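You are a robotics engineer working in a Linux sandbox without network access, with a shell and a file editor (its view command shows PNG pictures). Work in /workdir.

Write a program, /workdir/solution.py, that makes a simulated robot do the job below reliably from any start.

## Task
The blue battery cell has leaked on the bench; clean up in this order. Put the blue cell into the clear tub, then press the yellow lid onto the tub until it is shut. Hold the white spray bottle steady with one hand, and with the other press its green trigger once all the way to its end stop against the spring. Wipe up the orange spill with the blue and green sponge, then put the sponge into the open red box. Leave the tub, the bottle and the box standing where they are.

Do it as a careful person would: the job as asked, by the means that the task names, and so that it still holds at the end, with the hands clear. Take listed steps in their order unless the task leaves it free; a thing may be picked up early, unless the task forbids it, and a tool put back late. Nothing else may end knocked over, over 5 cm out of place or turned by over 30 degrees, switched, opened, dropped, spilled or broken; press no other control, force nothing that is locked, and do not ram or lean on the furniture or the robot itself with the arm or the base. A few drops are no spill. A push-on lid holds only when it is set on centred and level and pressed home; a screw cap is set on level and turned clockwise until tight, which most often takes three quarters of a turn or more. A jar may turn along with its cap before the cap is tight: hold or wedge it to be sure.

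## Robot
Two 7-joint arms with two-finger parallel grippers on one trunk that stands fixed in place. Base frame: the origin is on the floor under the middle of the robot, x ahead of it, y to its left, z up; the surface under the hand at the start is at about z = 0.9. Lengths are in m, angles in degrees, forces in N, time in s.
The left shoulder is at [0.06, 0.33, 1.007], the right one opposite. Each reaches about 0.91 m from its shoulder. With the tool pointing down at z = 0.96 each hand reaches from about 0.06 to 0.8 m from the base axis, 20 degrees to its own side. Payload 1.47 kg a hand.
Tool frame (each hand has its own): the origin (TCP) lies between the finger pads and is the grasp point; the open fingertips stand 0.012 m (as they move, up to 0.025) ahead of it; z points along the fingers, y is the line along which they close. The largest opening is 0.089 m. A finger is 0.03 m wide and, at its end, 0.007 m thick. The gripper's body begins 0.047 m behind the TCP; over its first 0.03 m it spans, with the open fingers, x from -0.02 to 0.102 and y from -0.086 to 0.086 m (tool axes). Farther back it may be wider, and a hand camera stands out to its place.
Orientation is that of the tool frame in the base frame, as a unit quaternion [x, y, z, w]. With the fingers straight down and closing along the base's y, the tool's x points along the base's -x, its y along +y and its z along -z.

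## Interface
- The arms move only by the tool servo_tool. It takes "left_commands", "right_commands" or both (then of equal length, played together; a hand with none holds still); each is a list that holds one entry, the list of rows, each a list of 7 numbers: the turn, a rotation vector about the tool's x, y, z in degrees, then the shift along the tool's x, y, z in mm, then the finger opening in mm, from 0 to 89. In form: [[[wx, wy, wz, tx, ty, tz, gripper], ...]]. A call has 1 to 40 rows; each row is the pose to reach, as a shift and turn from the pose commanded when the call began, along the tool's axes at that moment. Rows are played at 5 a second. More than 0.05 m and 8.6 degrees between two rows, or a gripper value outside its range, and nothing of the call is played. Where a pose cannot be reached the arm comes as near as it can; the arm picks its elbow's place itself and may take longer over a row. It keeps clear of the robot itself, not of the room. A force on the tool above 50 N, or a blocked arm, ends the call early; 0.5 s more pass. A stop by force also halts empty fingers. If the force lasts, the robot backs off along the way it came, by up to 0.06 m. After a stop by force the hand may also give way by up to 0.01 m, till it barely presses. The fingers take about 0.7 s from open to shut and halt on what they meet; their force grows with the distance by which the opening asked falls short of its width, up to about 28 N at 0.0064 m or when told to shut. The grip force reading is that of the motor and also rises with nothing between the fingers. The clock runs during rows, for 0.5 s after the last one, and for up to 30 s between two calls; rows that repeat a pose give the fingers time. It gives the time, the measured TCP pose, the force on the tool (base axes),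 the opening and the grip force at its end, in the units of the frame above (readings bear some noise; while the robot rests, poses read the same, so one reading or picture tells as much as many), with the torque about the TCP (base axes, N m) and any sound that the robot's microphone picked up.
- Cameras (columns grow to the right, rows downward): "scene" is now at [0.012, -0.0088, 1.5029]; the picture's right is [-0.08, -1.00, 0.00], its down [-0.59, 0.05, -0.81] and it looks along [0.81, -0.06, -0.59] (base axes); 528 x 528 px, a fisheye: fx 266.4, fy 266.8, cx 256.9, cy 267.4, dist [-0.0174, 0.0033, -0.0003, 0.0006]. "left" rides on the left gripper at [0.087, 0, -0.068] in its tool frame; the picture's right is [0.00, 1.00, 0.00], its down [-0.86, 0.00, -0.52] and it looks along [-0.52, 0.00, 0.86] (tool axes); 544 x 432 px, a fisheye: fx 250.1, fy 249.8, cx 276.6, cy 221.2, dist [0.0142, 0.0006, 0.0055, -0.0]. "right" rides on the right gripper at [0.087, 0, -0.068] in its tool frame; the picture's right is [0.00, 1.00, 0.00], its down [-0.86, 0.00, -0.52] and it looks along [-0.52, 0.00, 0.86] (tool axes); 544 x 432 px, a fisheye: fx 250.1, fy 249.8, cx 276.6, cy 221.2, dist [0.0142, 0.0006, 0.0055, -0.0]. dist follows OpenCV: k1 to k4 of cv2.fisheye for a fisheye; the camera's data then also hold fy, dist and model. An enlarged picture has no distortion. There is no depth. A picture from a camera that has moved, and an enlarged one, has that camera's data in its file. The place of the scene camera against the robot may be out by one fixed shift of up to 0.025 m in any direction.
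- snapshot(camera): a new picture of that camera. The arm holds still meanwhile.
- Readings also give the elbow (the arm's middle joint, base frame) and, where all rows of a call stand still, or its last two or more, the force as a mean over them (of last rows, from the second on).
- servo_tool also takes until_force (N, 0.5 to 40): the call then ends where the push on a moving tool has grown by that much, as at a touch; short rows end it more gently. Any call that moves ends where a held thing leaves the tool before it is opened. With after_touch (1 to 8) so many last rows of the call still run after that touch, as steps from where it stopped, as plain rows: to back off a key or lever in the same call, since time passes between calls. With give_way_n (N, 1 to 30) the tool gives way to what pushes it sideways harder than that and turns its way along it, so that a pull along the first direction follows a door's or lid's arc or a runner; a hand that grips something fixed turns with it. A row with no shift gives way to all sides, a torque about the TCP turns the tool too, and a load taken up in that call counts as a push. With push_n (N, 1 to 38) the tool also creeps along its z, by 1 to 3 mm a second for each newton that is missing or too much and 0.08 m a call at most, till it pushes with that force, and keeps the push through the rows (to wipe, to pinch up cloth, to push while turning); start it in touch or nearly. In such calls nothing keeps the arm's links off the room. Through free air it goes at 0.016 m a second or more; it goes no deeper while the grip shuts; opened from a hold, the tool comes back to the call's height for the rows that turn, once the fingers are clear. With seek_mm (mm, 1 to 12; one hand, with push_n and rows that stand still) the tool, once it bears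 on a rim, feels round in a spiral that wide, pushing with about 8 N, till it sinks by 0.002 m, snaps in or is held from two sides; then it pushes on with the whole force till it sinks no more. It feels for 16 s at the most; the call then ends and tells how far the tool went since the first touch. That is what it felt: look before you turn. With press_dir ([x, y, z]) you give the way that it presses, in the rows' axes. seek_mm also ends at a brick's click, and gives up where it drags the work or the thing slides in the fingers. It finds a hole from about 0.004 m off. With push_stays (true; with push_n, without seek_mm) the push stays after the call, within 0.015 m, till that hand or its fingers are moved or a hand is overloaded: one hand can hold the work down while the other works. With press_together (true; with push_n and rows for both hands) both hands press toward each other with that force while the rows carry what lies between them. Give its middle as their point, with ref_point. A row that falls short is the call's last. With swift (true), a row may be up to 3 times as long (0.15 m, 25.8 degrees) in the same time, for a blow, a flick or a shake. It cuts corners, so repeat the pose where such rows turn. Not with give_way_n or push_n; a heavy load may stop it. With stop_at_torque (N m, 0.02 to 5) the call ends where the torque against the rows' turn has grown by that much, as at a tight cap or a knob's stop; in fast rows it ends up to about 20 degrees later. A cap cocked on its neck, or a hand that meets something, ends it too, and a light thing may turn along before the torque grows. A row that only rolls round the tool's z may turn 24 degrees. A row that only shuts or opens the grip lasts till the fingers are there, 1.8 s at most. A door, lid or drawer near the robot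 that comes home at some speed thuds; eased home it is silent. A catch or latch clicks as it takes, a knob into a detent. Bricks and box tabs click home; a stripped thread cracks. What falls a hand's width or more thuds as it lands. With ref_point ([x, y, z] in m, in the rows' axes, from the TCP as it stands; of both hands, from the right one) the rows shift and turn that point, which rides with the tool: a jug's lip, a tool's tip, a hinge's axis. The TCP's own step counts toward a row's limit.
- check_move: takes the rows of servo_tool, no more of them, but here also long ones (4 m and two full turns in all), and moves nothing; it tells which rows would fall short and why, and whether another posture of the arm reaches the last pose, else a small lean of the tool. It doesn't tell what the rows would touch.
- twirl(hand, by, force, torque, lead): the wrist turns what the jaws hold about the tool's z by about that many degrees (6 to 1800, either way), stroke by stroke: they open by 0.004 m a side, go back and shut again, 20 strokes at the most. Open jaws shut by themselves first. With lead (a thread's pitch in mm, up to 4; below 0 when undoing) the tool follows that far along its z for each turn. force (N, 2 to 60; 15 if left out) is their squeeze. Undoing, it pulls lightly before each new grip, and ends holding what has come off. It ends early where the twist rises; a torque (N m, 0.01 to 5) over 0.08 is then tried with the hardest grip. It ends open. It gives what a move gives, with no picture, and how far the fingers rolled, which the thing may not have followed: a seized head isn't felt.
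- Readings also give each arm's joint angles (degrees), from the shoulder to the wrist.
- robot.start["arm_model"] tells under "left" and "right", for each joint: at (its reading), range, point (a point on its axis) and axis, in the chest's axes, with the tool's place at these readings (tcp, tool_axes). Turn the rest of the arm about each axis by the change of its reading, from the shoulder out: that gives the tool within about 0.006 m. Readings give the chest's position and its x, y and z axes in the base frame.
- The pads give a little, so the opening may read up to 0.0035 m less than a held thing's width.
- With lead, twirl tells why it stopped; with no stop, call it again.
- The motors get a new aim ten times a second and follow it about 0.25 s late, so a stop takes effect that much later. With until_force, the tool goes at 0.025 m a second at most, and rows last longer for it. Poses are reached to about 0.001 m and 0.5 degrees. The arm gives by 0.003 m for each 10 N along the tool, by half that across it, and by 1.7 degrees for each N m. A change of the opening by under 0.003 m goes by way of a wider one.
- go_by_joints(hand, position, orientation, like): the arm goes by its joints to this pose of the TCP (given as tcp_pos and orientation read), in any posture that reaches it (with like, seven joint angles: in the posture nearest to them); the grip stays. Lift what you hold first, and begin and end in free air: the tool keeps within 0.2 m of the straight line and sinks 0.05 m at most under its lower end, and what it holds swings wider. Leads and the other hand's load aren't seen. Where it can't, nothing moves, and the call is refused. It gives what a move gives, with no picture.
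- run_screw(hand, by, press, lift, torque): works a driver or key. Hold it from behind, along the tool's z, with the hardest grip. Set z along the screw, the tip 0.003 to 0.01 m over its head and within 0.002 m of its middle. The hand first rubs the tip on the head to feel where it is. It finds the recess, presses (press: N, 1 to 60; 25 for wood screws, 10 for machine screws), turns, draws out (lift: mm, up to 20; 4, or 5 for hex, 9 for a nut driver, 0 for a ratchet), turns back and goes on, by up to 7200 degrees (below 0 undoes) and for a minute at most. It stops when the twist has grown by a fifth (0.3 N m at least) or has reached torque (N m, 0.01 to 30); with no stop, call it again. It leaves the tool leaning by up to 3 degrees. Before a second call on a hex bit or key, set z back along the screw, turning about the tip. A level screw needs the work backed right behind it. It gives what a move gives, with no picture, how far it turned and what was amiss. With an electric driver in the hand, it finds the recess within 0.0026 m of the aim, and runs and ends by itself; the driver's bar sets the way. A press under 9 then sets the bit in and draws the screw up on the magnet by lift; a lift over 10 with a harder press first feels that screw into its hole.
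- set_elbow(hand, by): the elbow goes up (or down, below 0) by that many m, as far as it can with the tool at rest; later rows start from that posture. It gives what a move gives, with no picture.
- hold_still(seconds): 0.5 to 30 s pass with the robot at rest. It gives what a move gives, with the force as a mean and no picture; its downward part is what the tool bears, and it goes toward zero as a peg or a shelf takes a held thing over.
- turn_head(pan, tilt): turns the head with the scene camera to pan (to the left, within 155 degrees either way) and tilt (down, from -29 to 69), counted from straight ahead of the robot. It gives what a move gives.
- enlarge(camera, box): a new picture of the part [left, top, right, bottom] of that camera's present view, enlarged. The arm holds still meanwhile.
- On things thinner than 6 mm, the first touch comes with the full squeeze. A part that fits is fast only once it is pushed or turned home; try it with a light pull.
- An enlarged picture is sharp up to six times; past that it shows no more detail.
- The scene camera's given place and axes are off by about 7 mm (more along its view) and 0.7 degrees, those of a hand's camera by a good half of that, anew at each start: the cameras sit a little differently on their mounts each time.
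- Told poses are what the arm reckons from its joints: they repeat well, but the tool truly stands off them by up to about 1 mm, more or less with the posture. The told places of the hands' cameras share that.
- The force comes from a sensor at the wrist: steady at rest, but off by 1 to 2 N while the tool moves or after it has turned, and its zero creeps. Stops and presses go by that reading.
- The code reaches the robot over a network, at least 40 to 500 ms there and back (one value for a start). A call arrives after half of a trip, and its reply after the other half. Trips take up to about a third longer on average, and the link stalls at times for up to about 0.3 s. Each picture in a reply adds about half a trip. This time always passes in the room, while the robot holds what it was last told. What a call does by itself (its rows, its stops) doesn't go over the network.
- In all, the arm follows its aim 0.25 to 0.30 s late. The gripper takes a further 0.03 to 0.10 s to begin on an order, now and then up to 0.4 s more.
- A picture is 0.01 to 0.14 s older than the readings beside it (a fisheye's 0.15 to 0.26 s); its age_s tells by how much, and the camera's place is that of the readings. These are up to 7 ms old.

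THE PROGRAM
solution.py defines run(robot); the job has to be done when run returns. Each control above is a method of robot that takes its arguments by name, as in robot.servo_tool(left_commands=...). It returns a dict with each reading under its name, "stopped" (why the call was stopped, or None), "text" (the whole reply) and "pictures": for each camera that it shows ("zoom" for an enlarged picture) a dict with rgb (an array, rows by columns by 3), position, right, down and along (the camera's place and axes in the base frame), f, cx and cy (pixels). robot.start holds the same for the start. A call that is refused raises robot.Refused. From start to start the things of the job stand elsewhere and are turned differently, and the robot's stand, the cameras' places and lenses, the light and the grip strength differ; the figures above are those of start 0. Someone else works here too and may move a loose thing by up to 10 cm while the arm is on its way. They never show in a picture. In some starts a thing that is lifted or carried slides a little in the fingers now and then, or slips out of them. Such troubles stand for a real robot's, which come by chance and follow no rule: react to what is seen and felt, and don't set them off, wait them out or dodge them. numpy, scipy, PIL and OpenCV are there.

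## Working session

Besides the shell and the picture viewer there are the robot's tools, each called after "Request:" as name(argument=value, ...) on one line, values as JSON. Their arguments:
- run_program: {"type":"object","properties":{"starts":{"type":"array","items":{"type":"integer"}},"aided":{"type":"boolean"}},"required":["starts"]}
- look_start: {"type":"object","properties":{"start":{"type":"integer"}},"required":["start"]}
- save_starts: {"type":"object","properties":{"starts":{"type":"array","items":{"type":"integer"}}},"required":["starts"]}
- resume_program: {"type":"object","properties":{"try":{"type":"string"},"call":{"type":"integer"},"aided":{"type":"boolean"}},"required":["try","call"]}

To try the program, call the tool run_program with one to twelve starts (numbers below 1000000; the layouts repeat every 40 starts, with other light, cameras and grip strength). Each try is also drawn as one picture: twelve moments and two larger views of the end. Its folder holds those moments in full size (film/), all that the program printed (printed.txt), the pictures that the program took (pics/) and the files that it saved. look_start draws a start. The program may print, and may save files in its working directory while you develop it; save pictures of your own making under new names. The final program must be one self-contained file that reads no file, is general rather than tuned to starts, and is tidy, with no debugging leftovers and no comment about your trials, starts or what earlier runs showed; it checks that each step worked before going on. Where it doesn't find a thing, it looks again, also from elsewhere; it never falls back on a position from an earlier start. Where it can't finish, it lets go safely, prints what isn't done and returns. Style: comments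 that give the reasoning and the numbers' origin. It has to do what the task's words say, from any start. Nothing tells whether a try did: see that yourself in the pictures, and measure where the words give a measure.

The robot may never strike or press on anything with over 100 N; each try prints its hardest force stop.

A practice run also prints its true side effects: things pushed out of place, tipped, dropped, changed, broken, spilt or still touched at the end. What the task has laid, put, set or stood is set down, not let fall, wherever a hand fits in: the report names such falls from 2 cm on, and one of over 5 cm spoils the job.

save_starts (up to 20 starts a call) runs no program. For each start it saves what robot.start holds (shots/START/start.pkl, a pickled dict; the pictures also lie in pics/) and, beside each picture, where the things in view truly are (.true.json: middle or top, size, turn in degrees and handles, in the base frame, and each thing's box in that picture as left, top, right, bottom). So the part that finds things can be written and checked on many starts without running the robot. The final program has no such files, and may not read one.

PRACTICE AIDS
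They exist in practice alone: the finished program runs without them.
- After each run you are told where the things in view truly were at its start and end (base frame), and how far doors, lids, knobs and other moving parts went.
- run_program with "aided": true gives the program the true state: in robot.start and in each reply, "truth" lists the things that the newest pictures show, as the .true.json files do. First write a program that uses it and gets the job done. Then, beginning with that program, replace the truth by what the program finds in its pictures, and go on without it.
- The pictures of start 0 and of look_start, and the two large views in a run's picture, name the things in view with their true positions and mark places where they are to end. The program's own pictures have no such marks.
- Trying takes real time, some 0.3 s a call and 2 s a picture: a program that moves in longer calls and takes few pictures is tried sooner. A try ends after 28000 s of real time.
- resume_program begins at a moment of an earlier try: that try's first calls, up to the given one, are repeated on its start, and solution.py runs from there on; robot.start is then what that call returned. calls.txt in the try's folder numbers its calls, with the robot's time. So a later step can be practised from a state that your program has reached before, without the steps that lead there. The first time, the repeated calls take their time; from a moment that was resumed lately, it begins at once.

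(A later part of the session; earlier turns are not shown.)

```bash
cd /workdir && cat src/p74_spray.py src/p76_wipe.py dev/aid.py dev/fix.py dev/ab.sh dev/mock.py dev/h.py
```

```text
# ---------------------------------------------------------------- the spray

TRIGGER = np.array([0.046, 0.0, 0.209])     # near the trigger's free end, in the bottle's axes
STROKE = 0.017                              # how far that point travels to the end stop


def hold_runs(bottle):
    """Holds close to the trigger's height, so that its push cannot tip the bottle: by the flat
    sides of the head, from any side that is square to them, or by the collar from behind."""
    tilt, roll = grid(np.arange(-60, 91, 15), (0, 180))
    head = tool(0 * tilt, tilt, roll), np.tile([-0.012, 0, 0.249], (len(tilt), 1)), np.abs(tilt - 20) / 150
    az, tilt, roll = grid((-30, -15, 15, 30), (75, 90), (0, 180))
    collar = tool(az, tilt, roll), np.tile([0, 0, 0.208], (len(az), 1)), 0.8 + np.abs(az) / 60
    R, pads, cost = (np.concatenate(both) for both in zip(head, collar))
    p, R = bottle.p + (pads - 0.013 * R[:, :, 2]) @ bottle.R.T, bottle.R @ R
    return [(p, R), (p - 0.07 * R[:, :, 2], R)], cost


def trigger_runs(bottle):
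    """Shut fingers, flat, push the trigger back: with their tip where they come from the front,
    with their corner or their side where they come from the side."""
    slant, tilt, roll = grid(np.arange(-120, 121, 10), (90, 75, 60, 105), (90, -90))
    R = bottle.R @ tool(180 + slant, tilt, roll)
    back = -bottle.R[:, 0]
    side = 0.015 * np.clip(np.abs(slant) / 40, 0, 1) * np.sign(R[:, :, 0] @ back)
    depth = tip_ahead(0.0) - 0.012 * np.clip((np.abs(slant) - 50) / 30, 0, 1)
    p = bottle.p + bottle.R @ TRIGGER - side[:, None] * R[:, :, 0] - depth[:, None] * R[:, :, 2]
    cost = (np.abs(slant) / 100) ** 3 + np.abs(tilt - 90) / 60
    return [(p + (STROKE + 0.004) * back, R), (p, R), (p - 0.035 * back, R)], cost


def choose_hold(job, bottle):
    """The hand and the hold that leave the other hand the best way to the trigger, or None."""
    options = []
    (holds, hold_cost), (pushes, push_cost) = hold_runs(bottle), trigger_runs(bottle)
    for hand in HANDS:
        if job.plan.reach(OTHER[hand], pushes, 0.0, push_cost, skip=("bottle",), other=None):
            for cost, i, postures in job.alone(hand, holds, 0.06, hold_cost, skip=("bottle",), keep=8):
                holder = np.concatenate(job.plan.body(hand, postures[0], 0.024))
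                for more, _, _ in job.plan.reach(OTHER[hand], pushes, 0.0, push_cost, skip=("bottle",), other=holder):
                    options.append((cost + more, hand, i))
    return min(options, default=None)


def push_trigger(job, hand):
    """One stroke, in steps of 2 mm, till the spring's gentle rise gives way to the stop's steep one."""
    rig, holder, bottle = job.rig, OTHER[hand], job.things["bottle"]
    poses, cost = trigger_runs(bottle)
    back = -bottle.R[:, 0]
    rig.fingers(hand, 0.0)
    _, i, postures = first(job.plan.reach(hand, poses, 0.0, cost, skip=("bottle",)), "way to the trigger")
    job.go(hand, postures[-1])
    p, R = poses[1][0][i], poses[1][1][i]
    job.eyes.view(hand)
    rig.move(hand, (p - 0.012 * back, R), speed=0.05, rest=3)
    zero, anchor, steady = rig.force(hand), rig.pose(holder)[0], rig.aim[holder]
    log = []
    for step in np.arange(-0.010, 0.040, 0.002):
        rig.move(hand, p + step * back, speed=0.02, rest=2)
        force = (zero - rig.force(hand)) @ back
        log.append((step, force))
        if force > 20 or step % 0.008 < 1e-6:
            job.eyes.view(hand)
        if force > 20:
            break
    rig.move(hand, p - 0.035 * back, speed=0.04)


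def spray(job):
    job.inspect("bottle")
    choice = choose_hold(job, job.things["bottle"])
    if choice is None:
        raise Trouble("the two hands cannot both reach the bottle")
    _, hand, index = choice

    def runs(bottle):
        poses, cost = hold_runs(bottle)
        return poses, np.where(np.arange(len(cost)) == index, cost, np.inf)

    job.rig.fingers(hand, 0.06)
    (p, R), (over, _) = job.approach(hand, "bottle", runs, 0.06, ("bottle",))
    job.rig.move(hand, (over, R))
    job.rig.move(hand, p, until_force=4)
    if not 0.018 < job.rig.fingers(hand, 0.0) < 0.036:
        raise Trouble("the fingers did not close on the bottle's head")
    push_trigger(job, OTHER[hand])
    job.park(OTHER[hand])
    job.rig.fingers(hand, 0.06)
    job.rig.move(hand, over, speed=0.08)

# ---------------------------------------------------------------- the spill

SWATH = np.array([0.030, 0.018])    # half length and half width of the part of the sponge that bears


def stroke_runs(job, held, spill):
    """Straight strokes over the spill, with the sponge turned any way, each cut to the longest
    piece on which the hand stays clear. Gives the runs (end, start, over the start), and which
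    spill points each one covers."""
    yaw, axis, lane = grid(np.arange(0, 360, 15), (0, 1), np.arange(-0.06, 0.061, 0.01))
    axis = axis.astype(int)
    along, across = heading(yaw + 90 * axis), heading(yaw + 90 * axis + 90)
    middle = at_height(spill.mean(0), BENCH + 0.016) + lane[:, None] * across
    u = np.einsum("npk,nk->np", spill - middle[:, None], along)
    near = np.abs(np.einsum("npk,nk->np", spill - middle[:, None], across)) < SWATH[1 - axis][:, None]
    steps = np.linspace(np.where(near, u, 0).min(1) - 0.025, np.where(near, u, 0).max(1) + 0.025, 9).T
    p, R = holding(held, middle[:, None] + steps[..., None] * along[:, None], (turn(2, yaw) @ face_down(held))[:, None])
    free = np.zeros(steps.shape, bool)
    useful = near.any(1)
    free[useful] = job.plan.hand_room(p[useful], R[useful], OPENINGS["sponge"][1], placed(FILLING["sponge"], held.p, held.R),
                                      ("bench", "sponge")) > 0.006
    length = np.zeros(steps.shape, int)
    for k in range(steps.shape[1]):
        length[:, k] = (length[:, k - 1] + 1) * free[:, k]
    rows, last = np.arange(len(yaw)), length.argmax(1)
    begin = np.minimum(last - length[rows, last] + 1, last)
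    reach = SWATH[axis][:, None] - 0.005
    covered = near & (u > steps[rows, begin][:, None] - reach) & (u < steps[rows, last][:, None] + reach) & (last > begin)[:, None]
    return [(p[rows, last], R[:, 0]), (p[rows, begin], R[:, 0]), (p[rows, begin] + 0.04 * UP, R[:, 0])], covered


def best_stroke(job, hand, held, spill):
    poses, covered = stroke_runs(job, held, spill)
    cost = np.where(covered.any(1), 6 * (1 - covered.mean(1)), np.inf)
    found = job.alone(hand, poses, OPENINGS["sponge"][1], cost, load=placed(FILLING["sponge"], held.p, held.R), skip=("bench", "sponge"))
    return [(total, [(p[i], R[i]) for p, R in poses], postures[-1], covered[i]) for total, i, postures in found]


def wipe(job):
    job.inspect("box")
    job.spill = find_spill([job.face(job.nearer(job.spill.mean(0)), job.spill.mean(0))], job)
    if not job.holder("sponge"):
        job.inspect("sponge")

        def errand(hand, held):
            return min((stroke[0] for stroke in best_stroke(job, hand, held, job.spill[::4])), default=np.inf)

        pick(job, "sponge", *choose_grip(job, "sponge", errand))
    hand, middle = job.holder("sponge"), job.spill.mean(0)
    for _ in range(4):
        left = job.spill
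        while len(left):
            _, ((end, R), (start, _), (over, _)), posture, covered = first(best_stroke(job, hand, job.held[hand], left), "way to wipe the spill")
            job.go(hand, posture)
            job.rig.move(hand, (over, R))
            job.check_hold(hand)
            if not job.lower(hand, start + 0.004 * UP, force=2.5, beyond=0.012):
                raise Trouble("the sponge did not touch the bench")
            z = job.rig.pose(hand)[0][2]
            job.rig.move(hand, at_height(end, z), at_height(start, z), speed=0.08)
            job.rig.move(hand, over)
            left = left[~covered]
        job.spill = find_spill([job.face(hand, middle)], job)
        if not len(job.spill):
            return
    raise Trouble("some of the spill is left")
import pickle,time,traceback
np.set_printoptions(precision=4,suppress=True,linewidth=200)
LOG=open('log.txt','w'); SHOTS=[]; TRUTH={}; STATE={'n':0,'step':'start','bias':np.zeros(3)}
def log(*a): print(*a,file=LOG,flush=True)
def upd(r):
    for t in r.get('truth') or []:
        if t['name']=='battery cell' and 0.9045<t['foot_top_z'][0]<0.912 and np.linalg.norm(np.array(t['centre'][:2])-STATE.get('tray',np.array(t['centre'][:2])))<0.13: continue
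        o=TRUTH.get(t['name'])
        if o and (np.linalg.norm(np.array(o['centre'])-t['centre'])>0.0015 or o.get('now')!=t.get('now')): log('      moved',t['name'],o['centre'],'->',t['centre'],'tilt',t.get('tilt'),'yaw',t.get('yaw'),t.get('now',''))
        TRUTH[t['name']]=t
_call=Rig.call
def call(s,name,**a):
    t0=s.state['t']; r=_call(s,name,**a); STATE['n']+=1
    h=a.get('hand') or ('left' if 'left_commands' in a else 'right' if 'right_commands' in a else None)
    if h and h+'_tcp_pos' in r:
        extra=[l for l in r['text'].split('\n') if not l.startswith(('t:','left_','right_','chest','head','left joints','right joints','stopped in'))]
        dq=np.abs(np.array(r[h+'_joint angles'])-a['like']).max().round() if 'like' in a else ''
        log(STATE['n'],name[:5],h[0],r['t'],r[h+'_tcp_pos'],'F',r[h+'_force'],'w',r[h+'_grip_width'],r[h+'_finger_force'],dq,(r['stopped'] or '')[:120],*extra)
    else: log(STATE['n'],name,a)
    upd(r); return r
Rig.call=call
class Eyes:
    def __init__(s,rig): s.rig=rig
    def view(s,cam):
        r=s.rig.call('snapshot',camera=cam); pic=r['pictures'][cam]; job=STATE['job']
        SHOTS.append(dict(n=STATE['n'],cam=cam,step=STATE['step'],by=[f.name for f in traceback.extract_stack()[-5:-1]],truth=dict(TRUTH),seen=[t['name'] for t in r['truth']],
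            state={k:v for k,v in s.rig.state.items() if k not in('pictures','truth','text')},held={h:(v.name,v.p,v.R) for h,v in job.held.items() if v}))
        pickle.dump(SHOTS,open('shots.pkl','wb')); return pic
def locate(name,views,job):
    t=true_thing(name,TRUTH[NAMES[name]]); o=job.things.get(name)
    if name=='sponge' and o is not None and t.R[:,0]@o.R[:,0]<0: t.R=t.turned(180)
    if name=='tub' and job.holder('lid'): t.p=t.p+STATE['bias']
    return t
def find_spill(views,job):
    p=views[0]; c=STATE['spill']; X,Y=np.meshgrid(np.arange(-.09,.09,.004),np.arange(-.09,.09,.004)); P=c+np.stack([X.ravel(),Y.ravel(),0*X.ravel()],1)
    d=P-p['position']; x=d@p['right'];y=d@p['down'];z=d@p['along']; r=np.hypot(x,y)+1e-12; th=np.arctan2(r,z); k=p['dist']; t2=th*th
    s=th*(1+t2*(k[0]+t2*(k[1]+t2*(k[2]+t2*k[3]))))/r; uv=np.clip(np.round(np.column_stack([p['cx']+p['f']*x*s,p['cy']+p['fy']*y*s])).astype(int),0,[543,431])
    hsv=cv2.cvtColor(p['rgb'],cv2.COLOR_RGB2HSV)[uv[:,1],uv[:,0]].astype(int)
    m=(hsv[:,0]>9)&(hsv[:,0]<23)&(hsv[:,1]>60)&(hsv[:,2]>110); log('      spill points',m.sum()); return P[m] if m.sum()>1 else P[:0]
def run(robot):
    global PULL,BEYOND
    job=Job(robot); STATE['job']=job; rig=job.rig; upd(robot.start)
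    rig.call('turn_head',pan=0,tilt=45); job.lookout(); job.eyes.view('scene')
    lid=TRUTH['tub lid']; o,R=dev_frame(lid); STATE['tray']=(o+R@[0.835,0.36,0])[:2]; STATE['spill']=at_height(o+R@[0.517,0,0],0.9)
    dev_world(job,lid)
    for k in NAMES: job.note(locate(k,None,job))
    job.spill=STATE['spill'][None]
    c=np.mean([t.p for t in job.things.values()],0); f=heading(azimuth(c)); s=np.cross(UP,f)
    for h,side in (('left',1),('right',-1)): job.face(h,at_height(c+0.12*f+side*0.25*s,0.9),0.45)
    job.park('right'); rig.call('turn_head',pan=float(azimuth(c)),tilt=45); job.eyes.view('scene')
    k=int(round(job.things['cell'].p[0]*1000+job.things['tub'].p[1]*1000))
    STATE['bias']=VARIANT(k)
    for step in STEPS:
        STATE['step']=step.__name__; log('==',step.__name__)
        try: step(job); print(step.__name__,'ok',rig.state['t'])
        except Exception as e:
            print(step.__name__,repr(e)[:150]); log(traceback.format_exc())
            for h in HANDS:
                try:
                    if job.held[h] and job.held[h].name!='sponge': rig.fingers(h,0.04); job.held[h]=None
                    p=rig.pose(h)[0]
                    if p[2]<1.1: rig.glide(h,p+0.07*UP)
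                except Trouble: pass
        try:
            for h in HANDS: job.park(h) if not job.held[h] else None
            job.eyes.view('scene')
            for n in NAMES:
                if not job.holder(n): job.note(locate(n,None,job))
        except Trouble as e: print('park',e)
def VARIANT(k):
    global PULL
    b=np.array([[0,0,0],[0,0.002,0],[0,-0.004,0],[0.003,0,0],[-0.003,0,0],[0.002,0.003,0]][k%6]); PULL=[0,0.002][k//6%2]
    print('bias',b,'pull',PULL); return b
STEPS=[tub_the_cell,shut_the_tub,spray,wipe,box_the_sponge]
def dev_frame(lid):
    """bench frame from the lid's truth: start-1 frame -> base"""
    R=turn(2,lid['yaw']+90); return at_height(lid['centre'],0)-R@np.array([0.42,0.3,0]),R
def dev_world(job,lid):
    o,R=dev_frame(lid)
    job.bench=Bench(o+R@np.array([0.7,0.15,0]),lid['yaw']+90,(0.4,0.7))
    O=job.plan.obstacles
    O['bench']=job.bench.solids()
    O['clutter']=[b.moved(o,R) for b in (block((0.655,0.815),(-0.335,-0.105),(0.9,0.97)),block((0.76,0.815),(-0.33,-0.2),(0.9,1.03)),block((0.71,0.81),(-0.175,-0.125),(0.9,1.13)),
        block((0.76,0.92),(0.26,0.46),(0.9,0.98)),block((0.83,1.05),(0.55,0.8),(0.9,1.04)),block((1.03,1.1),(-0.55,0.02),(0.9,1.04)),block((0.57,0.79),(-0.53,-0.35),(0.9,0.925)),
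        block((0.3,1.2),(-1.2,-0.6),(0,1.02)),block((0.75,1.3),(-1.2,-0.6),(0,2)),block((0.2,1.2),(0.9,1.5),(0,1.1)))]
def true_thing(name,t):
    if name=='sponge':
        C=np.array(t['corners']); e=C[1]-C[0]
        if np.linalg.norm(e[:2])<0.075: e=C[2]-C[1]
        return Thing(name,t['centre'],turn(2,azimuth(e)))
    foot=at_height(t['centre'],t['foot_top_z'][0] if name=='lid' else 0.9)
    if name=='cell': return Thing(name,t['centre'],np.eye(3) if t['tilt']<45 else turn(2,t['yaw'])@turn(1,90))
    if name=='bottle': return Thing(name,foot+0.0045*heading(t['yaw']),turn(2,t['yaw']+180))
    return Thing(name,foot,turn(2,t['yaw']) if name=='box' else np.eye(3))
NAMES={'cell':'battery cell','tub':'sample tub','lid':'tub lid','sponge':'cleaning sponge','box':'reject box','bottle':'spray bottle'}
cd /workdir; cat $(ls src/p*.py | grep -v 'p5\|p9') dev/fix.py dev/aid.py $1 > solution.py; python3 -c "import ast;ast.parse(open('/workdir/solution.py').read())"
# kinematic dry run of the planning on saved layouts: python3 mock.py [starts]
from h import *
import traceback
SRC=sorted(glob.glob('/workdir/src/p*.py'))
for f in SRC:
    if 'p5' not in f and 'p9' not in f: exec(compile(open(f).read(),f,'exec'))
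exec(open('/workdir/dev/fix.py').read())
SP=pickle.load(open('/workdir/dev/spills.pkl','rb'))
LIDS={0:(0.88,-0.2,90),21:(0.83,-0.25,90),8:(0.52,0.3,-90),31:(0.52,0.3,-90)}
class Eyes:
    def __init__(s,rig): pass
    def view(s,c): return None
def locate(name,views,job): return job.things[name]
def find_spill(views,job): return job.spill[:0] if job.holder('sponge') else job.spill
class Bot:
    class Refused(Exception): pass
    def __init__(s,st): s.start=dict(st); s.st={k:v for k,v in st.items() if k not in('pictures','arm_model')}; s.st.update(stopped=None,text='snap'); s.legs=0; s.deg=0; s.nrows=0
    def set(s,h,q):
        p,R=s.job.rig.arms[h].pose(q); s.st=dict(s.st); s.st[h+'_joint angles']=q; s.st[h+'_tcp_pos']=p; s.st[h+'_orientation']=Rotation.from_matrix(R).as_quat()
    def go_by_joints(s,hand,position,orientation,like):
        s.legs+=1; s.deg+=np.abs(np.array(like)-s.st[hand+'_joint angles']).max(); s.set(hand,np.array(like)); s.st['stopped']=None; return s.st
    def servo_tool(s,until_force=None,**k):
        h='left' if 'left_commands' in k else 'right'; arm=s.job.rig.arms[h]; q=np.array(s.st[h+'_joint angles']); p0,R0=s.job.rig.aim[h]
        for r in k[h+'_commands'][0]:
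            s.nrows+=1
            q,miss=arm.follow(q,p0+R0@np.array(r[3:6])/1000,R0@Rotation.from_rotvec(r[:3],degrees=True).as_matrix())
            if miss>0.002 or arm.slack(q)<0: s.warn.add(f'short:{s.step}')
        s.set(h,q); g=r[6]/1000; held=s.job.held[h]
        s.st[h+'_grip_width']=max(g,{'cell':0.018,'lid':0.009,'sponge':0.038}[held.name] if held else 0.024)
        s.st['stopped']='touch' if until_force in(2,2.5,20) else None
        return s.st
def setup(n):
    T=truth(n); bot=Bot(start(n)); job=Job(bot); bot.job=job; bot.warn=set(); bot.step='survey'
    if n in LIDS: T['tub lid']={'centre':[*LIDS[n][:2],0.905],'yaw':LIDS[n][2],'foot_top_z':[0.9,0.909]}
    job.lookout(); dev_world(job,T['tub lid'])
    for k,v in NAMES.items(): job.note(true_thing(k,T[v]))
    job.spill=SP[n][::2]
    for h in HANDS: job.park(h)
    return bot,job
if __name__=='__main__':
  steps=os.environ.get('STEPS','tub_the_cell,shut_the_tub,spray,wipe,box_the_sponge').split(',')
  for n in [int(a) for a in sys.argv[1:]] or STARTS:
    t=time.time(); bot,job=setup(n); out=[]
    for st in steps:
        bot.step=st; l=bot.legs
        try: globals()[st](job); out.append(f'{bot.legs-l}')
        except Trouble as e:
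            out.append(f'[{st}: {e}]')
            for h in HANDS:
                if job.held[h]: job.held[h]=None
            for h in HANDS: bot.set(h,job.rest[h]); job.rig.state=bot.st; job.rig.aim[h]=job.rig.pose(h)
    print(n,*out,'deg',int(bot.deg),'rows',bot.nrows,bot.warn or '',f'{time.time()-t:.0f}s',flush=True)
import numpy as np, cv2, pickle, json, glob, os, sys, time
from scipy.spatial.transform import Rotation
np.set_printoptions(precision=4,suppress=True,linewidth=170)
def start(s): return pickle.load(open(f'/workdir/shots/{s}/start.pkl','rb'))
def loadpic(f):
    p=json.load(open(f[:-4]+'.json')); p={k:(np.array(v) if isinstance(v,list) else v) for k,v in p.items()}; p['rgb']=cv2.imread(f)[...,::-1].copy(); return p
def truth(s):
    T={}
    for f in glob.glob(f'/workdir/shots/{s}/pics/*.true.json'):
        for t in json.load(open(f))['things']:
            if t['name']=='battery cell' and t['foot_top_z'][0]>0.904: continue
            T[t['name']]=t
    return T
STARTS=[s for s in range(40) if s!=13]
```

Request:
run_program(starts=[1,2,3,5,9,10,17,20,25,34,6,7], aided=true)

```text
start 1: the program ran to its end; ended at 301 s after 183 calls; force stops 0; side effects: none; picture: runs/010_start1/film.png
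truly, at the start (base frame, m): battery cell middle [0.43, 0.075, 0.932], turned 102.0 degrees; sample tub middle [0.614, 0.265, 0.941], turned -109.0 degrees; spray bottle middle [0.485, -0.258, 1.035], turned -28.0 degrees; spray bottle trigger middle [0.452, -0.241, 1.125], turned to -0.0 degrees (shut 0.0, open 20.0); cleaning sponge middle [0.555, -0.15, 0.916]; reject box middle [0.793, 0.108, 0.93], turned 81.0 degrees; tub lid middle [0.42, 0.3, 0.905], turned -90.0 degrees
truly, at the end (base frame, m): battery cell middle [0.612, 0.273, 0.936], turned 101.0 degrees; sample tub middle [0.612, 0.271, 0.941], turned -110.0 degrees; spray bottle middle [0.485, -0.26, 1.035], turned -28.0 degrees; spray bottle trigger middle [0.453, -0.243, 1.125], turned to -0.0 degrees (shut 0.0, open 20.0); cleaning sponge middle [0.816, 0.116, 0.952]; reject box middle [0.793, 0.108, 0.93], turned 81.0 degrees
truly, parts that move: spray bottle trigger turns from 0 (shut) to 20 (open) degrees: -0 at the start, -0 to 20 on the way, -0 at the end; reject box lid turns from 0 (shut) to 105 (open) degrees: 105 at the start, 105 to 105 on the way, 105 at the end; lift down button slides from 0 (shut) to 4 (open) mm: -0 at the start, -0 to -0 on the way, -0 at the end; contact arm turns from 0 (shut) to 108 (open) degrees: 108 at the start, 108 to 108 on the way, 108 at the end; mode dial turns from -55 (shut) to 55 (open) degrees: -0 at the start, -0 to -0 on the way, -0 at the end; start button slides from 0 (shut) to 4 (open) mm: -0 at the start, -0 to -0 on the way, -0 at the end; analyser power switch turns from 9 (shut) to -9 (open) degrees: 9 at the start, 9 to 9 on the way, 9 at the end; bench scale tare button slides from 0 (shut) to 2 (open) mm: -0 at the start, -0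 to -0 on the way, -0 at the end
bias [0.002 0.003 0.   ] pull 0.002
tub_the_cell ok 54.2
shut_the_tub Trouble('the lid did not snap')
spray ok 212.3
wipe ok 275.3
box_the_sponge ok 293.4

start 2: the program ran to its end; ended at 310 s after 164 calls; force stops 0; side effects: pad was dropped, not set down; cleaning sponge was let fall 35 cm into its place; picture: runs/010_start2/film.png
truly, at the start (base frame, m): battery cell middle [0.453, 0.161, 0.932], turned -11.0 degrees; sample tub middle [0.566, 0.295, 0.941], turned -142.0 degrees; spray bottle middle [0.523, -0.303, 1.035], turned -119.0 degrees; spray bottle trigger middle [0.541, -0.271, 1.125], turned to -0.0 degrees (shut 0.0, open 20.0); cleaning sponge middle [0.575, -0.115, 0.916]; reject box middle [0.899, 0.003, 0.93], turned -43.0 degrees; contact arm middle [0.726, -0.2, 1.075], turned to 108.0 degrees (shut 0.0, open 108.0); tub lid middle [0.37, 0.25, 0.905], turned -90.0 degrees; mode dial middle [0.66, -0.285, 0.962], turned to -0.0 degrees (shut -55.0, open 55.0)
truly, at the end (base frame, m): battery cell middle [0.565, 0.295, 0.936], turned 19.0 degrees; sample tub middle [0.566, 0.295, 0.941], turned -142.0 degrees; spray bottle middle [0.522, -0.305, 1.035], turned -119.0 degrees; spray bottle trigger middle [0.54, -0.273, 1.125], turned to -0.0 degrees (shut 0.0, open 20.0); cleaning sponge middle [0.492, -0.045, 0.916]; reject box middle [0.899, 0.003, 0.93], turned -43.0 degrees
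truly, parts that move: spray bottle trigger turns from 0 (shut) to 20 (open) degrees: -0 at the start, -0 to 20 on the way, -0 at the end; contact arm turns from 0 (shut) to 108 (open) degrees: 108 at the start, 108 to 108 on the way, 108 at the end; mode dial turns from -55 (shut) to 55 (open) degrees: -0 at the start, -0 to -0 on the way, -0 at the end; sprung contact pin slides from 0 (shut) to 3 (open) mm: -0 at the start, -0 to -0 on the way, -0 at the end; start button slides from 0 (shut) to 4 (open) mm: -0 at the start, -0 to -0 on the way, -0 at the end; analyser power switch turns from 9 (shut) to -9 (open) degrees: 9 at the start, 9 to 9 on the way, 9 at the end; upper bench drawer slides from 0 (shut) to 290 (open) mm: 0 at the start, 0 to 0 on the way, 0 at the end; lower bench drawer slides from 0 (shut) to 290 (open) mm: 0 at the start, 0 to 0 on the way, 0 at the end
bias [-0.003  0.     0.   ] pull 0
tub_the_cell ok 62.7
shut_the_tub Trouble('go_by_joints was refused: it found no way there; nothing moved')
spray ok 213.2
wipe ok 283.6
box_the_sponge Trouble('the sponge is not in the box')

start 3: the program ran to its end; ended at 277 s after 180 calls; force stops 0; side effects: pad was dropped, not set down; cleaning sponge was let fall 9 cm into its place; picture: runs/010_start3/film.png
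truly, at the start (base frame, m): battery cell middle [0.682, 0.079, 0.932], turned 126.0 degrees; sample tub middle [0.725, 0.321, 0.941], turned 115.0 degrees; spray bottle middle [0.603, -0.341, 1.035], turned -2.0 degrees; spray bottle trigger middle [0.567, -0.34, 1.125], turned to -0.0 degrees (shut 0.0, open 20.0); cleaning sponge middle [0.673, -0.253, 0.916]; reject box middle [0.886, -0.022, 0.93], turned 142.0 degrees; tub lid middle [0.52, 0.2, 0.905], turned -90.0 degrees
truly, at the end (base frame, m): sample tub middle [0.718, 0.315, 0.941], turned 114.0 degrees; spray bottle middle [0.607, -0.342, 1.035], turned -2.0 degrees; spray bottle trigger middle [0.57, -0.34, 1.125], turned to -0.0 degrees (shut 0.0, open 20.0); cleaning sponge middle [0.786, 0.042, 0.943]; reject box middle [0.886, -0.022, 0.93], turned 142.0 degrees
truly, parts that move: spray bottle trigger turns from 0 (shut) to 20 (open) degrees: -0 at the start, -0 to 20 on the way, -0 at the end; contact arm turns from 0 (shut) to 108 (open) degrees: 108 at the start, 108 to 108 on the way, 108 at the end; mode dial turns from -55 (shut) to 55 (open) degrees: -0 at the start, -0 to -0 on the way, -0 at the end; start button slides from 0 (shut) to 4 (open) mm: -0 at the start, -0 to -0 on the way, -0 at the end; analyser power switch turns from 9 (shut) to -9 (open) degrees: 9 at the start, 9 to 9 on the way, 9 at the end; reject box lid turns from 0 (shut) to 105 (open) degrees: 105 at the start, 105 to 105 on the way, 105 at the end; bench scale tare button slides from 0 (shut) to 2 (open) mm: -0 at the start, -0 to -0 on the way, -0 at the end; upper bench drawer slides from 0 (shut) to 290 (open) mm: 0 at the start, 0 to 0 on the way, 0 at the end
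bias [0.    0.002 0.   ] pull 0.002
tub_the_cell ok 48.2
shut_the_tub Trouble('the lid did not snap')
spray ok 204.8
wipe ok 254.1
box_the_sponge Trouble('the sponge is not in the box')

start 5: the program ran to its end; ended at 250 s after 167 calls; force stops 0; side effects: pad is still touched; pad was laid on the spill, not wiped over it; picture: runs/010_start5/film.png
truly, at the start (base frame, m): battery cell middle [0.437, 0.22, 0.932], turned 27.0 degrees; sample tub middle [0.646, 0.462, 0.941], turned 141.0 degrees; spray bottle middle [0.373, -0.206, 1.035], turned -168.0 degrees; spray bottle trigger middle [0.409, -0.198, 1.125], turned to -0.0 degrees (shut 0.0, open 20.0); cleaning sponge middle [0.607, 0.118, 0.916]; reject box middle [0.814, 0.129, 0.93], turned 86.0 degrees; tub lid middle [0.42, 0.3, 0.905], turned -90.0 degrees; reject box lid middle [0.744, 0.134, 1.015], turned to 105.0 degrees (shut 0.0, open 105.0); contact arm middle [0.776, -0.15, 1.075], turned to 108.0 degrees (shut 0.0, open 108.0); mode dial middle [0.71, -0.235, 0.962], turned to -0.0 degrees (shut -55.0, open 55.0)
truly, at the end (base frame, m): sample tub middle [0.636, 0.474, 0.941], turned 136.0 degrees; spray bottle middle [0.372, -0.205, 1.035], turned -168.0 degrees; spray bottle trigger middle [0.408, -0.198, 1.125], turned to -0.0 degrees (shut 0.0, open 20.0); cleaning sponge middle [0.167, 0.508, 1.27]; reject box middle [0.813, 0.13, 0.93], turned 87.0 degrees
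truly, parts that move: spray bottle trigger turns from 0 (shut) to 20 (open) degrees: -0 at the start, -0 to 20 on the way, -0 at the end; reject box lid turns from 0 (shut) to 105 (open) degrees: 105 at the start, 105 to 105 on the way, 105 at the end; contact arm turns from 0 (shut) to 108 (open) degrees: 108 at the start, 108 to 108 on the way, 108 at the end; mode dial turns from -55 (shut) to 55 (open) degrees: -0 at the start, -0 to -0 on the way, -0 at the end; sprung contact pin slides from 0 (shut) to 3 (open) mm: -0 at the start, -0 to -0 on the way, -0 at the end; start button slides from 0 (shut) to 4 (open) mm: -0 at the start, -0 to -0 on the way, -0 at the end; analyser power switch turns from 9 (shut) to -9 (open) degrees: 9 at the start, 9 to 9 on the way, 9 at the end; lift down button slides from 0 (shut) to 4 (open) mm: -0 at the start, -0 to -0 on the way, -0 at the end
bias [0.002 0.003 0.   ] pull 0.002
tub_the_cell ok 52.8
shut_the_tub ok 137.5
spray ok 199.4
wipe Trouble('go_by_joints was refused: it found no way there; nothing moved')
box_the_sponge Trouble('the sponge is not in the box')

start 9: the program ran to its end; ended at 172 s after 110 calls; force stops 1, the hardest at 50 N; side effects: spray was pushed out of place; spray is still touched; pad is still touched; pad was laid on the spill, not wiped over it; picture: runs/010_start9/film.png
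truly, at the start (base frame, m): battery cell middle [0.548, 0.186, 0.932], turned -174.0 degrees; sample tub middle [0.665, 0.376, 0.941], turned 125.0 degrees; spray bottle middle [0.521, -0.428, 1.035], turned -14.0 degrees; spray bottle trigger middle [0.486, -0.419, 1.125], turned to -0.0 degrees (shut 0.0, open 20.0); cleaning sponge middle [0.468, -0.184, 0.916]; reject box middle [0.693, 0.072, 0.93], turned -170.0 degrees; tub lid middle [0.47, 0.25, 0.905], turned -90.0 degrees
truly, at the end (base frame, m): sample tub middle [0.665, 0.376, 0.941], turned 125.0 degrees; spray bottle middle [0.165, -0.502, 1.193], turned 150.0 degrees; spray bottle trigger middle [0.197, -0.52, 1.283], turned to -0.0 degrees (shut 0.0, open 20.0); cleaning sponge middle [0.165, 0.506, 1.296]; reject box middle [0.693, 0.072, 0.93], turned -170.0 degrees
truly, parts that move: spray bottle trigger turns from 0 (shut) to 20 (open) degrees: -0 at the start, -0 to -0 on the way, -0 at the end; reject box lid turns from 0 (shut) to 105 (open) degrees: 105 at the start, 105 to 105 on the way, 105 at the end; start button slides from 0 (shut) to 4 (open) mm: -0 at the start, -0 to -0 on the way, -0 at the end; mode dial turns from -55 (shut) to 55 (open) degrees: -0 at the start, -0 to -0 on the way, -0 at the end; contact arm turns from 0 (shut) to 108 (open) degrees: 108 at the start, 108 to 108 on the way, 108 at the end; analyser power switch turns from 9 (shut) to -9 (open) degrees: 9 at the start, 9 to 9 on the way, 9 at the end; bench scale tare button slides from 0 (shut) to 2 (open) mm: -0 at the start, -0 to -0 on the way, -0 at the end; upper bench drawer slides from 0 (shut) to 290 (open) mm: 0 at the start, 0 to 0 on the way, 0 at the end
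bias [0 0 0] pull 0
tub_the_cell ok 49.6
shut_the_tub Trouble("stopped in row 2 (left hand): the force on the tool changed by as much as was asked; the commanded pose now lies on the row's line, as far al
spray Trouble('go_by_joints was refused: it found no way there; nothing moved')
wipe Trouble('stopped (right hand): the force on the tool passed its limit at 50 N (the readings are from after the stop); the commanded pose is now the me
box_the_sponge Trouble('the sponge is not in the box')

start 10: the program ran to its end; ended at 312 s after 165 calls; force stops 0; side effects: sample tub/cap is still touched; pad is still touched; picture: runs/010_start10/film.png
truly, at the start (base frame, m): battery cell middle [0.283, 0.093, 0.932], turned -169.0 degrees; sample tub middle [0.497, 0.123, 0.941], turned -118.0 degrees; spray bottle middle [0.263, -0.001, 1.035], turned -154.0 degrees; spray bottle trigger middle [0.296, 0.015, 1.125], turned to -0.0 degrees (shut 0.0, open 20.0); cleaning sponge middle [0.391, -0.215, 0.916]; reject box middle [0.775, 0.094, 0.93], turned -98.0 degrees; contact arm middle [0.676, -0.15, 1.075], turned to 108.0 degrees (shut 0.0, open 108.0); tub lid middle [0.32, 0.3, 0.905], turned -90.0 degrees; mode dial middle [0.61, -0.235, 0.962], turned to -0.0 degrees (shut -55.0, open 55.0); start button middle [0.6, -0.303, 0.955], slid to -0.0 (shut 0.0, open 0.004); cell analyser middle [0.635, -0.22, 0.961], turned -90.0 degrees; analyser power switch middle [0.652, -0.303, 0.956], turned to 9.0 degrees (shut 9.0, open -9.0)
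truly, at the end (base frame, m): battery cell middle [0.497, 0.122, 0.936], turned -124.0 degrees; sample tub middle [0.497, 0.123, 0.941], turned -118.0 degrees; spray bottle middle [0.261, -0.003, 1.035], turned -155.0 degrees; cleaning sponge middle [0.162, -0.501, 1.299]; reject box middle [0.775, 0.094, 0.93], turned -98.0 degrees
truly, parts that move: spray bottle trigger turns from 0 (shut) to 20 (open) degrees: -0 at the start, -0 to 20 on the way, -0 at the end; contact arm turns from 0 (shut) to 108 (open) degrees: 108 at the start, 108 to 108 on the way, 108 at the end; mode dial turns from -55 (shut) to 55 (open) degrees: -0 at the start, -0 to -0 on the way, -0 at the end; start button slides from 0 (shut) to 4 (open) mm: -0 at the start, -0 to -0 on the way, -0 at the end; analyser power switch turns from 9 (shut) to -9 (open) degrees: 9 at the start, 9 to 9 on the way, 9 at the end; bench scale tare button slides from 0 (shut) to 2 (open) mm: -0 at the start, -0 to -0 on the way, -0 at the end; reject box lid turns from 0 (shut) to 105 (open) degrees: 105 at the start, 105 to 105 on the way, 105 at the end; upper bench drawer slides from 0 (shut) to 290 (open) mm: 0 at the start, 0 to 0 on the way, 0 at the end
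bias [-0.003  0.     0.   ] pull 0.002
tub_the_cell ok 63.8
shut_the_tub Trouble('go_by_joints was refused: it found no way there; nothing moved')
spray ok 209.8
wipe ok 284.7
box_the_sponge Trouble('the sponge is not in the box')

start 17: the program ran to its end; ended at 166 s after 101 calls; force stops 0; side effects: pad is still touched; picture: runs/010_start17/film.png
truly, at the start (base frame, m): battery cell middle [0.363, 0.168, 0.932], turned 134.0 degrees; sample tub middle [0.655, 0.215, 0.941], turned -104.0 degrees; spray bottle middle [0.404, -0.345, 1.035], turned 49.0 degrees; spray bottle trigger middle [0.38, -0.372, 1.125], turned to -0.0 degrees (shut 0.0, open 20.0); cleaning sponge middle [0.626, -0.26, 0.916]; reject box middle [0.825, 0.069, 0.93], turned 91.0 degrees; tub lid middle [0.47, 0.3, 0.905], turned -90.0 degrees; reject box lid middle [0.755, 0.067, 1.015], turned to 105.0 degrees (shut 0.0, open 105.0)
truly, at the end (base frame, m): battery cell middle [0.598, 0.123, 0.909], turned -134.0 degrees; sample tub middle [0.655, 0.215, 0.941], turned -104.0 degrees; spray bottle middle [0.404, -0.345, 1.035], turned 49.0 degrees; spray bottle trigger middle [0.38, -0.372, 1.125], turned to -0.0 degrees (shut 0.0, open 20.0); cleaning sponge middle [0.728, 0.205, 1.228]; reject box middle [0.825, 0.069, 0.93], turned 91.0 degrees; reject box lid middle [0.755, 0.067, 1.015], turned to 105.0 degrees (shut 0.0, open 105.0); battery cell middle [0.921, 0.283, 0.94], turned 123.0 degrees; battery cell middle [0.921, 0.303, 0.94], turned 106.0 degrees; battery cell middle [0.921, 0.324, 0.94], turned -137.0 degrees; battery cell middle [0.939, 0.293, 0.94], turned -13.0 degrees; contact arm middle [0.826, -0.15, 1.075], turned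 to 108.0 degrees (shut 0.0, open 108.0); battery cell middle [0.921, 0.344, 0.94], turned -133.0 degrees; battery cell middle [0.939, 0.313, 0.94], turned -23.0 degrees; battery cell middle [0.939, 0.334, 0.94], turned -86.0 degrees; battery cell middle [0.921, 0.365, 0.94], turned 142.0 degrees
truly, parts that move: spray bottle trigger turns from 0 (shut) to 20 (open) degrees: -0 at the start, -0 to -0 on the way, -0 at the end; reject box lid turns from 0 (shut) to 105 (open) degrees: 105 at the start, 105 to 105 on the way, 105 at the end; sprung contact pin slides from 0 (shut) to 3 (open) mm: -0 at the start, -0 to -0 on the way, -0 at the end; contact arm turns from 0 (shut) to 108 (open) degrees: 108 at the start, 108 to 108 on the way, 108 at the end; mode dial turns from -55 (shut) to 55 (open) degrees: -0 at the start, -0 to -0 on the way, -0 at the end; start button slides from 0 (shut) to 4 (open) mm: -0 at the start, -0 to -0 on the way, -0 at the end; analyser power switch turns from 9 (shut) to -9 (open) degrees: 9 at the start, 9 to 9 on the way, 9 at the end; bench scale tare button slides from 0 (shut) to 2 (open) mm: -0 at the start, -0 to -0 on the way, -0 at the end
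bias [ 0.    -0.004  0.   ] pull 0
tub_the_cell Trouble('stopped (left hand): the held thing left the tool; the commanded pose is now the measured one')
shut_the_tub Trouble("stopped in row 2 (left hand): the force on the tool changed by as much as was asked; the commanded pose now lies on the row's line, as far al
spray Trouble('go_by_joints was refused: it found no way there; nothing moved')
wipe ok 163.1
box_the_sponge Trouble('go_by_joints was refused: it found no way there; nothing moved')

start 20: the program ran to its end; ended at 214 s after 132 calls; force stops 0; side effects: pad is still touched; picture: runs/010_start20/film.png
truly, at the start (base frame, m): battery cell middle [0.558, 0.06, 0.932], turned -171.0 degrees; sample tub middle [0.599, 0.273, 0.941], turned 18.0 degrees; spray bottle middle [0.553, -0.326, 1.035], turned 178.0 degrees; spray bottle trigger middle [0.59, -0.328, 1.125], turned to -0.0 degrees (shut 0.0, open 20.0); cleaning sponge middle [0.648, 0.057, 0.916]; reject box middle [0.909, -0.051, 0.93], turned -125.0 degrees; tub lid middle [0.47, 0.25, 0.905], turned -90.0 degrees
truly, at the end (base frame, m): sample tub middle [0.599, 0.281, 0.941], turned 15.0 degrees; spray bottle middle [0.553, -0.326, 1.035], turned 178.0 degrees; cleaning sponge middle [0.613, -0.142, 1.073]; reject box middle [0.909, -0.051, 0.93], turned -125.0 degrees; mode dial middle [0.76, -0.285, 0.962], turned to -0.0 degrees (shut -55.0, open 55.0); cell analyser middle [0.785, -0.27, 0.961], turned -90.0 degrees; start button middle [0.75, -0.353, 0.955], slid to -0.0 (shut 0.0, open 0.004); analyser power switch middle [0.802, -0.353, 0.956], turned to 9.0 degrees (shut 9.0, open -9.0); reject box lid middle [0.966, -0.092, 1.015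], turned to 105.0 degrees (shut 0.0, open 105.0); tub lid middle [0.6, 0.278, 0.985], turned -138.0 degrees; bench scale middle [0.73, -0.49, 0.909], turned -90.0 degrees
truly, parts that move: spray bottle trigger turns from 0 (shut) to 20 (open) degrees: -0 at the start, -0 to -0 on the way, -0 at the end; sprung contact pin slides from 0 (shut) to 3 (open) mm: -0 at the start, -0 to -0 on the way, -0 at the end; contact arm turns from 0 (shut) to 108 (open) degrees: 108 at the start, 108 to 108 on the way, 108 at the end; mode dial turns from -55 (shut) to 55 (open) degrees: -0 at the start, -0 to -0 on the way, -0 at the end; start button slides from 0 (shut) to 4 (open) mm: -0 at the start, -0 to -0 on the way, -0 at the end; analyser power switch turns from 9 (shut) to -9 (open) degrees: 9 at the start, 9 to 9 on the way, 9 at the end; bench scale tare button slides from 0 (shut) to 2 (open) mm: -0 at the start, -0 to -0 on the way, -0 at the end; reject box lid turns from 0 (shut) to 105 (open) degrees: 105 at the start, 105 to 105 on the way, 105 at the end
bias [0.003 0.    0.   ] pull 0
tub_the_cell ok 53.3
shut_the_tub Trouble('the lid did not snap')
spray Trouble('no clear way for the left arm')
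wipe ok 211.4
box_the_sponge Trouble('go_by_joints was refused: it found no way there; nothing moved')

start 25: the program ran to its end; ended at 176 s after 98 calls; force stops 1, the hardest at 50 N; side effects: spray tipped; spray was pushed out of place; line tray was pushed out of place; reject box was pushed out of place; reject box lid was changed; pad is still touched; picture: runs/010_start25/film.png
truly, at the start (base frame, m): battery cell middle [0.379, 0.07, 0.932], turned -27.0 degrees; sample tub middle [0.56, 0.083, 0.941], turned -147.0 degrees; spray bottle middle [0.337, -0.457, 1.035], turned -78.0 degrees; spray bottle trigger middle [0.33, -0.421, 1.125], turned to -0.0 degrees (shut 0.0, open 20.0); cleaning sponge middle [0.593, -0.257, 0.916]; reject box middle [0.872, -0.049, 0.93], turned 60.0 degrees; tub lid middle [0.42, 0.2, 0.905], turned -90.0 degrees
truly, at the end (base frame, m): battery cell middle [0.559, 0.083, 0.936], turned -12.0 degrees; sample tub middle [0.56, 0.083, 0.941], turned -147.0 degrees; spray bottle middle [0.947, 0.032, 0.928], turned 122.0 degrees; cleaning sponge middle [0.582, -0.272, 1.045]; reject box middle [0.992, -0.066, 0.93], turned 35.0 degrees; mode dial middle [0.71, -0.335, 0.962], turned to -0.0 degrees (shut -55.0, open 55.0); start button middle [0.7, -0.403, 0.955], slid to -0.0 (shut 0.0, open 0.004); contact arm middle [0.776, -0.25, 1.075], turned to 108.0 degrees (shut 0.0, open 108.0); cell analyser middle [0.735, -0.32, 0.961], turned -90.0 degrees; analyser power switch middle [0.752, -0.403, 0.956], turned to 9.0 degrees (shut 9.0, open -9.0); bench scale middle [0.68, -0.54, 0.909], turned -90.0 degrees
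truly, parts that move: spray bottle trigger turns from 0 (shut) to 20 (open) degrees: -0 at the start, -0 to -0 on the way, -0 at the end; reject box lid turns from 0 (shut) to 105 (open) degrees: 105 at the start, -0 to 105 on the way, 0 at the end; sprung contact pin slides from 0 (shut) to 3 (open) mm: -0 at the start, -0 to -0 on the way, -0 at the end; contact arm turns from 0 (shut) to 108 (open) degrees: 108 at the start, 108 to 108 on the way, 108 at the end; start button slides from 0 (shut) to 4 (open) mm: -0 at the start, -0 to -0 on the way, -0 at the end; mode dial turns from -55 (shut) to 55 (open) degrees: -0 at the start, -0 to -0 on the way, -0 at the end; analyser power switch turns from 9 (shut) to -9 (open) degrees: 9 at the start, 9 to 9 on the way, 9 at the end; bench scale tare button slides from 0 (shut) to 2 (open) mm: -0 at the start, -0 to -0 on the way, -0 at the end
bias [0 0 0] pull 0.002
tub_the_cell ok 57.7
shut_the_tub Trouble("stopped in row 2 (left hand): the force on the tool changed by as much as was asked; the commanded pose now lies on the row's line, as far al
spray Trouble('go_by_joints was refused: it found no way there; nothing moved')
wipe Trouble('stopped (right hand): the force on the tool passed its limit at 50 N (the readings are from after the stop); the commanded pose is now the me
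box_the_sponge Trouble('there is no way for the right hand to the box')

start 34: the program ran to its end; ended at 302 s after 174 calls; force stops 0; side effects: pad was dropped, not set down; cleaning sponge was let fall 8 cm into its place; picture: runs/010_start34/film.png
truly, at the start (base frame, m): battery cell middle [0.515, -0.324, 0.932], turned -68.0 degrees; sample tub middle [0.41, 0.184, 0.941], turned -46.0 degrees; spray bottle middle [0.368, -0.422, 1.035], turned 91.0 degrees; spray bottle trigger middle [0.369, -0.458, 1.125], turned to -0.0 degrees (shut 0.0, open 20.0); cleaning sponge middle [0.444, -0.179, 0.916]; reject box middle [0.844, -0.227, 0.93], turned 130.0 degrees; tub lid middle [0.32, 0.0, 0.905], turned -90.0 degrees; contact arm middle [0.676, -0.45, 1.075], turned to 108.0 degrees (shut 0.0, open 108.0)
truly, at the end (base frame, m): battery cell middle [0.41, 0.184, 0.936], turned -23.0 degrees; sample tub middle [0.41, 0.184, 0.941], turned -46.0 degrees; spray bottle middle [0.368, -0.389, 1.035], turned 91.0 degrees; spray bottle trigger middle [0.368, -0.425, 1.125], turned to -0.0 degrees (shut 0.0, open 20.0); cleaning sponge middle [0.839, -0.197, 0.949]; reject box middle [0.844, -0.227, 0.93], turned 130.0 degrees
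truly, parts that move: spray bottle trigger turns from 0 (shut) to 20 (open) degrees: -0 at the start, -0 to 20 on the way, -0 at the end; contact arm turns from 0 (shut) to 108 (open) degrees: 108 at the start, 108 to 108 on the way, 108 at the end; sprung contact pin slides from 0 (shut) to 3 (open) mm: -0 at the start, -0 to -0 on the way, -0 at the end; mode dial turns from -55 (shut) to 55 (open) degrees: -0 at the start, -0 to -0 on the way, -0 at the end; start button slides from 0 (shut) to 4 (open) mm: -0 at the start, -0 to -0 on the way, -0 at the end; analyser power switch turns from 9 (shut) to -9 (open) degrees: 9 at the start, 9 to 9 on the way, 9 at the end; reject box lid turns from 0 (shut) to 105 (open) degrees: 105 at the start, 105 to 105 on the way, 105 at the end; upper bench drawer slides from 0 (shut) to 290 (open) mm: 0 at the start, 0 to 0 on the way, 0 at the end
bias [0.003 0.    0.   ] pull 0
tub_the_cell ok 65.8
shut_the_tub Trouble('no clear way for the left arm')
spray ok 192.7
wipe Trouble('there is no way to wipe the spill')
box_the_sponge ok 297.3

start 6: the program ran to its end; ended at 210 s after 141 calls; force stops 0; side effects: reject box lid was changed; pad was dropped, not set down; cleaning sponge was let fall 10 cm into its place; picture: runs/010_start6/film.png
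truly, at the start (base frame, m): battery cell middle [0.245, -0.347, 0.932], turned -35.0 degrees; sample tub middle [0.74, -0.201, 0.941], turned 72.0 degrees; spray bottle middle [0.224, -0.632, 1.035], turned 118.0 degrees; spray bottle trigger middle [0.241, -0.665, 1.125], turned to -0.0 degrees (shut 0.0, open 20.0); cleaning sponge middle [0.668, -0.517, 0.916]; reject box middle [0.595, -0.424, 0.93], turned -138.0 degrees; tub lid middle [0.58, -0.155, 0.905], turned -135.0 degrees; contact arm middle [0.513, -0.725, 1.075], turned to 108.0 degrees (shut 0.0, open 108.0); reject box lid middle [0.643, -0.476, 1.015], turned to 105.0 degrees (shut 0.0, open 105.0)
truly, at the end (base frame, m): sample tub middle [0.734, -0.193, 0.941], turned 72.0 degrees; spray bottle middle [0.224, -0.632, 1.035], turned 118.0 degrees; cleaning sponge middle [0.575, -0.226, 0.916]; reject box middle [0.596, -0.423, 0.93], turned -137.0 degrees
truly, parts that move: spray bottle trigger turns from 0 (shut) to 20 (open) degrees: -0 at the start, -0 to -0 on the way, -0 at the end; contact arm turns from 0 (shut) to 108 (open) degrees: 108 at the start, 108 to 108 on the way, 108 at the end; reject box lid turns from 0 (shut) to 105 (open) degrees: 105 at the start, -0 to 105 on the way, -0 at the end; upper bench drawer slides from 0 (shut) to 290 (open) mm: 0 at the start, 0 to 0 on the way, 0 at the end; mode dial turns from -55 (shut) to 55 (open) degrees: -0 at the start, -0 to -0 on the way, -0 at the end; start button slides from 0 (shut) to 4 (open) mm: -0 at the start, -0 to -0 on the way, -0 at the end; analyser power switch turns from 9 (shut) to -9 (open) degrees: 9 at the start, 9 to 9 on the way, 9 at the end; lower bench drawer slides from 0 (shut) to 290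 (open) mm: 0 at the start, 0 to 0 on the way, 0 at the end
bias [ 0.    -0.004  0.   ] pull 0.002
tub_the_cell ok 53.1
shut_the_tub Trouble('the lid did not snap')
spray Trouble('the two hands cannot both reach the bottle')
wipe ok 190.2
box_the_sponge Trouble('the sponge is not in the box')

start 7: the program ran to its end; ended at 279 s after 176 calls; force stops 0; side effects: none; picture: runs/010_start7/film.png
truly, at the start (base frame, m): battery cell middle [0.271, 0.394, 0.932], turned -22.0 degrees; sample tub middle [0.25, 0.868, 0.941], turned -36.0 degrees; spray bottle middle [0.657, 0.296, 1.035], turned 60.0 degrees; spray bottle trigger middle [0.639, 0.264, 1.125], turned to -0.0 degrees (shut 0.0, open 20.0); cleaning sponge middle [0.349, 0.368, 0.916]; reject box middle [0.534, 0.581, 0.93], turned 116.0 degrees; reject box lid middle [0.471, 0.55, 1.015], turned to 105.0 degrees (shut 0.0, open 105.0); tub lid middle [0.156, 0.58, 0.905], turned -45.0 degrees
truly, at the end (base frame, m): sample tub middle [0.248, 0.869, 0.941], turned -36.0 degrees; spray bottle middle [0.659, 0.297, 1.035], turned 60.0 degrees; spray bottle trigger middle [0.64, 0.265, 1.125], turned to -0.0 degrees (shut 0.0, open 20.0); cleaning sponge middle [0.538, 0.569, 0.92]; reject box middle [0.534, 0.581, 0.93], turned 116.0 degrees; reject box lid middle [0.471, 0.55, 1.015], turned to 105.0 degrees (shut 0.0, open 105.0)
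truly, parts that move: spray bottle trigger turns from 0 (shut) to 20 (open) degrees: -0 at the start, -0 to 20 on the way, -0 at the end; reject box lid turns from 0 (shut) to 105 (open) degrees: 105 at the start, 105 to 105 on the way, 105 at the end; mode dial turns from -55 (shut) to 55 (open) degrees: -0 at the start, -0 to -0 on the way, -0 at the end; start button slides from 0 (shut) to 4 (open) mm: -0 at the start, -0 to -0 on the way, -0 at the end; contact arm turns from 0 (shut) to 108 (open) degrees: 108 at the start, 108 to 108 on the way, 108 at the end; analyser power switch turns from 9 (shut) to -9 (open) degrees: 9 at the start, 9 to 9 on the way, 9 at the end; lift down button slides from 0 (shut) to 4 (open) mm: -0 at the start, -0 to -0 on the way, -0 at the end; upper bench drawer slides from 0 (shut) to 290 (open) mm: 0 at the start, 0 to 0 on the way, 0 at the end
bias [0.002 0.003 0.   ] pull 0.002
tub_the_cell ok 56.3
shut_the_tub Trouble('the lid did not snap')
spray ok 209.3
wipe ok 257.6
box_the_sponge ok 275.9
```

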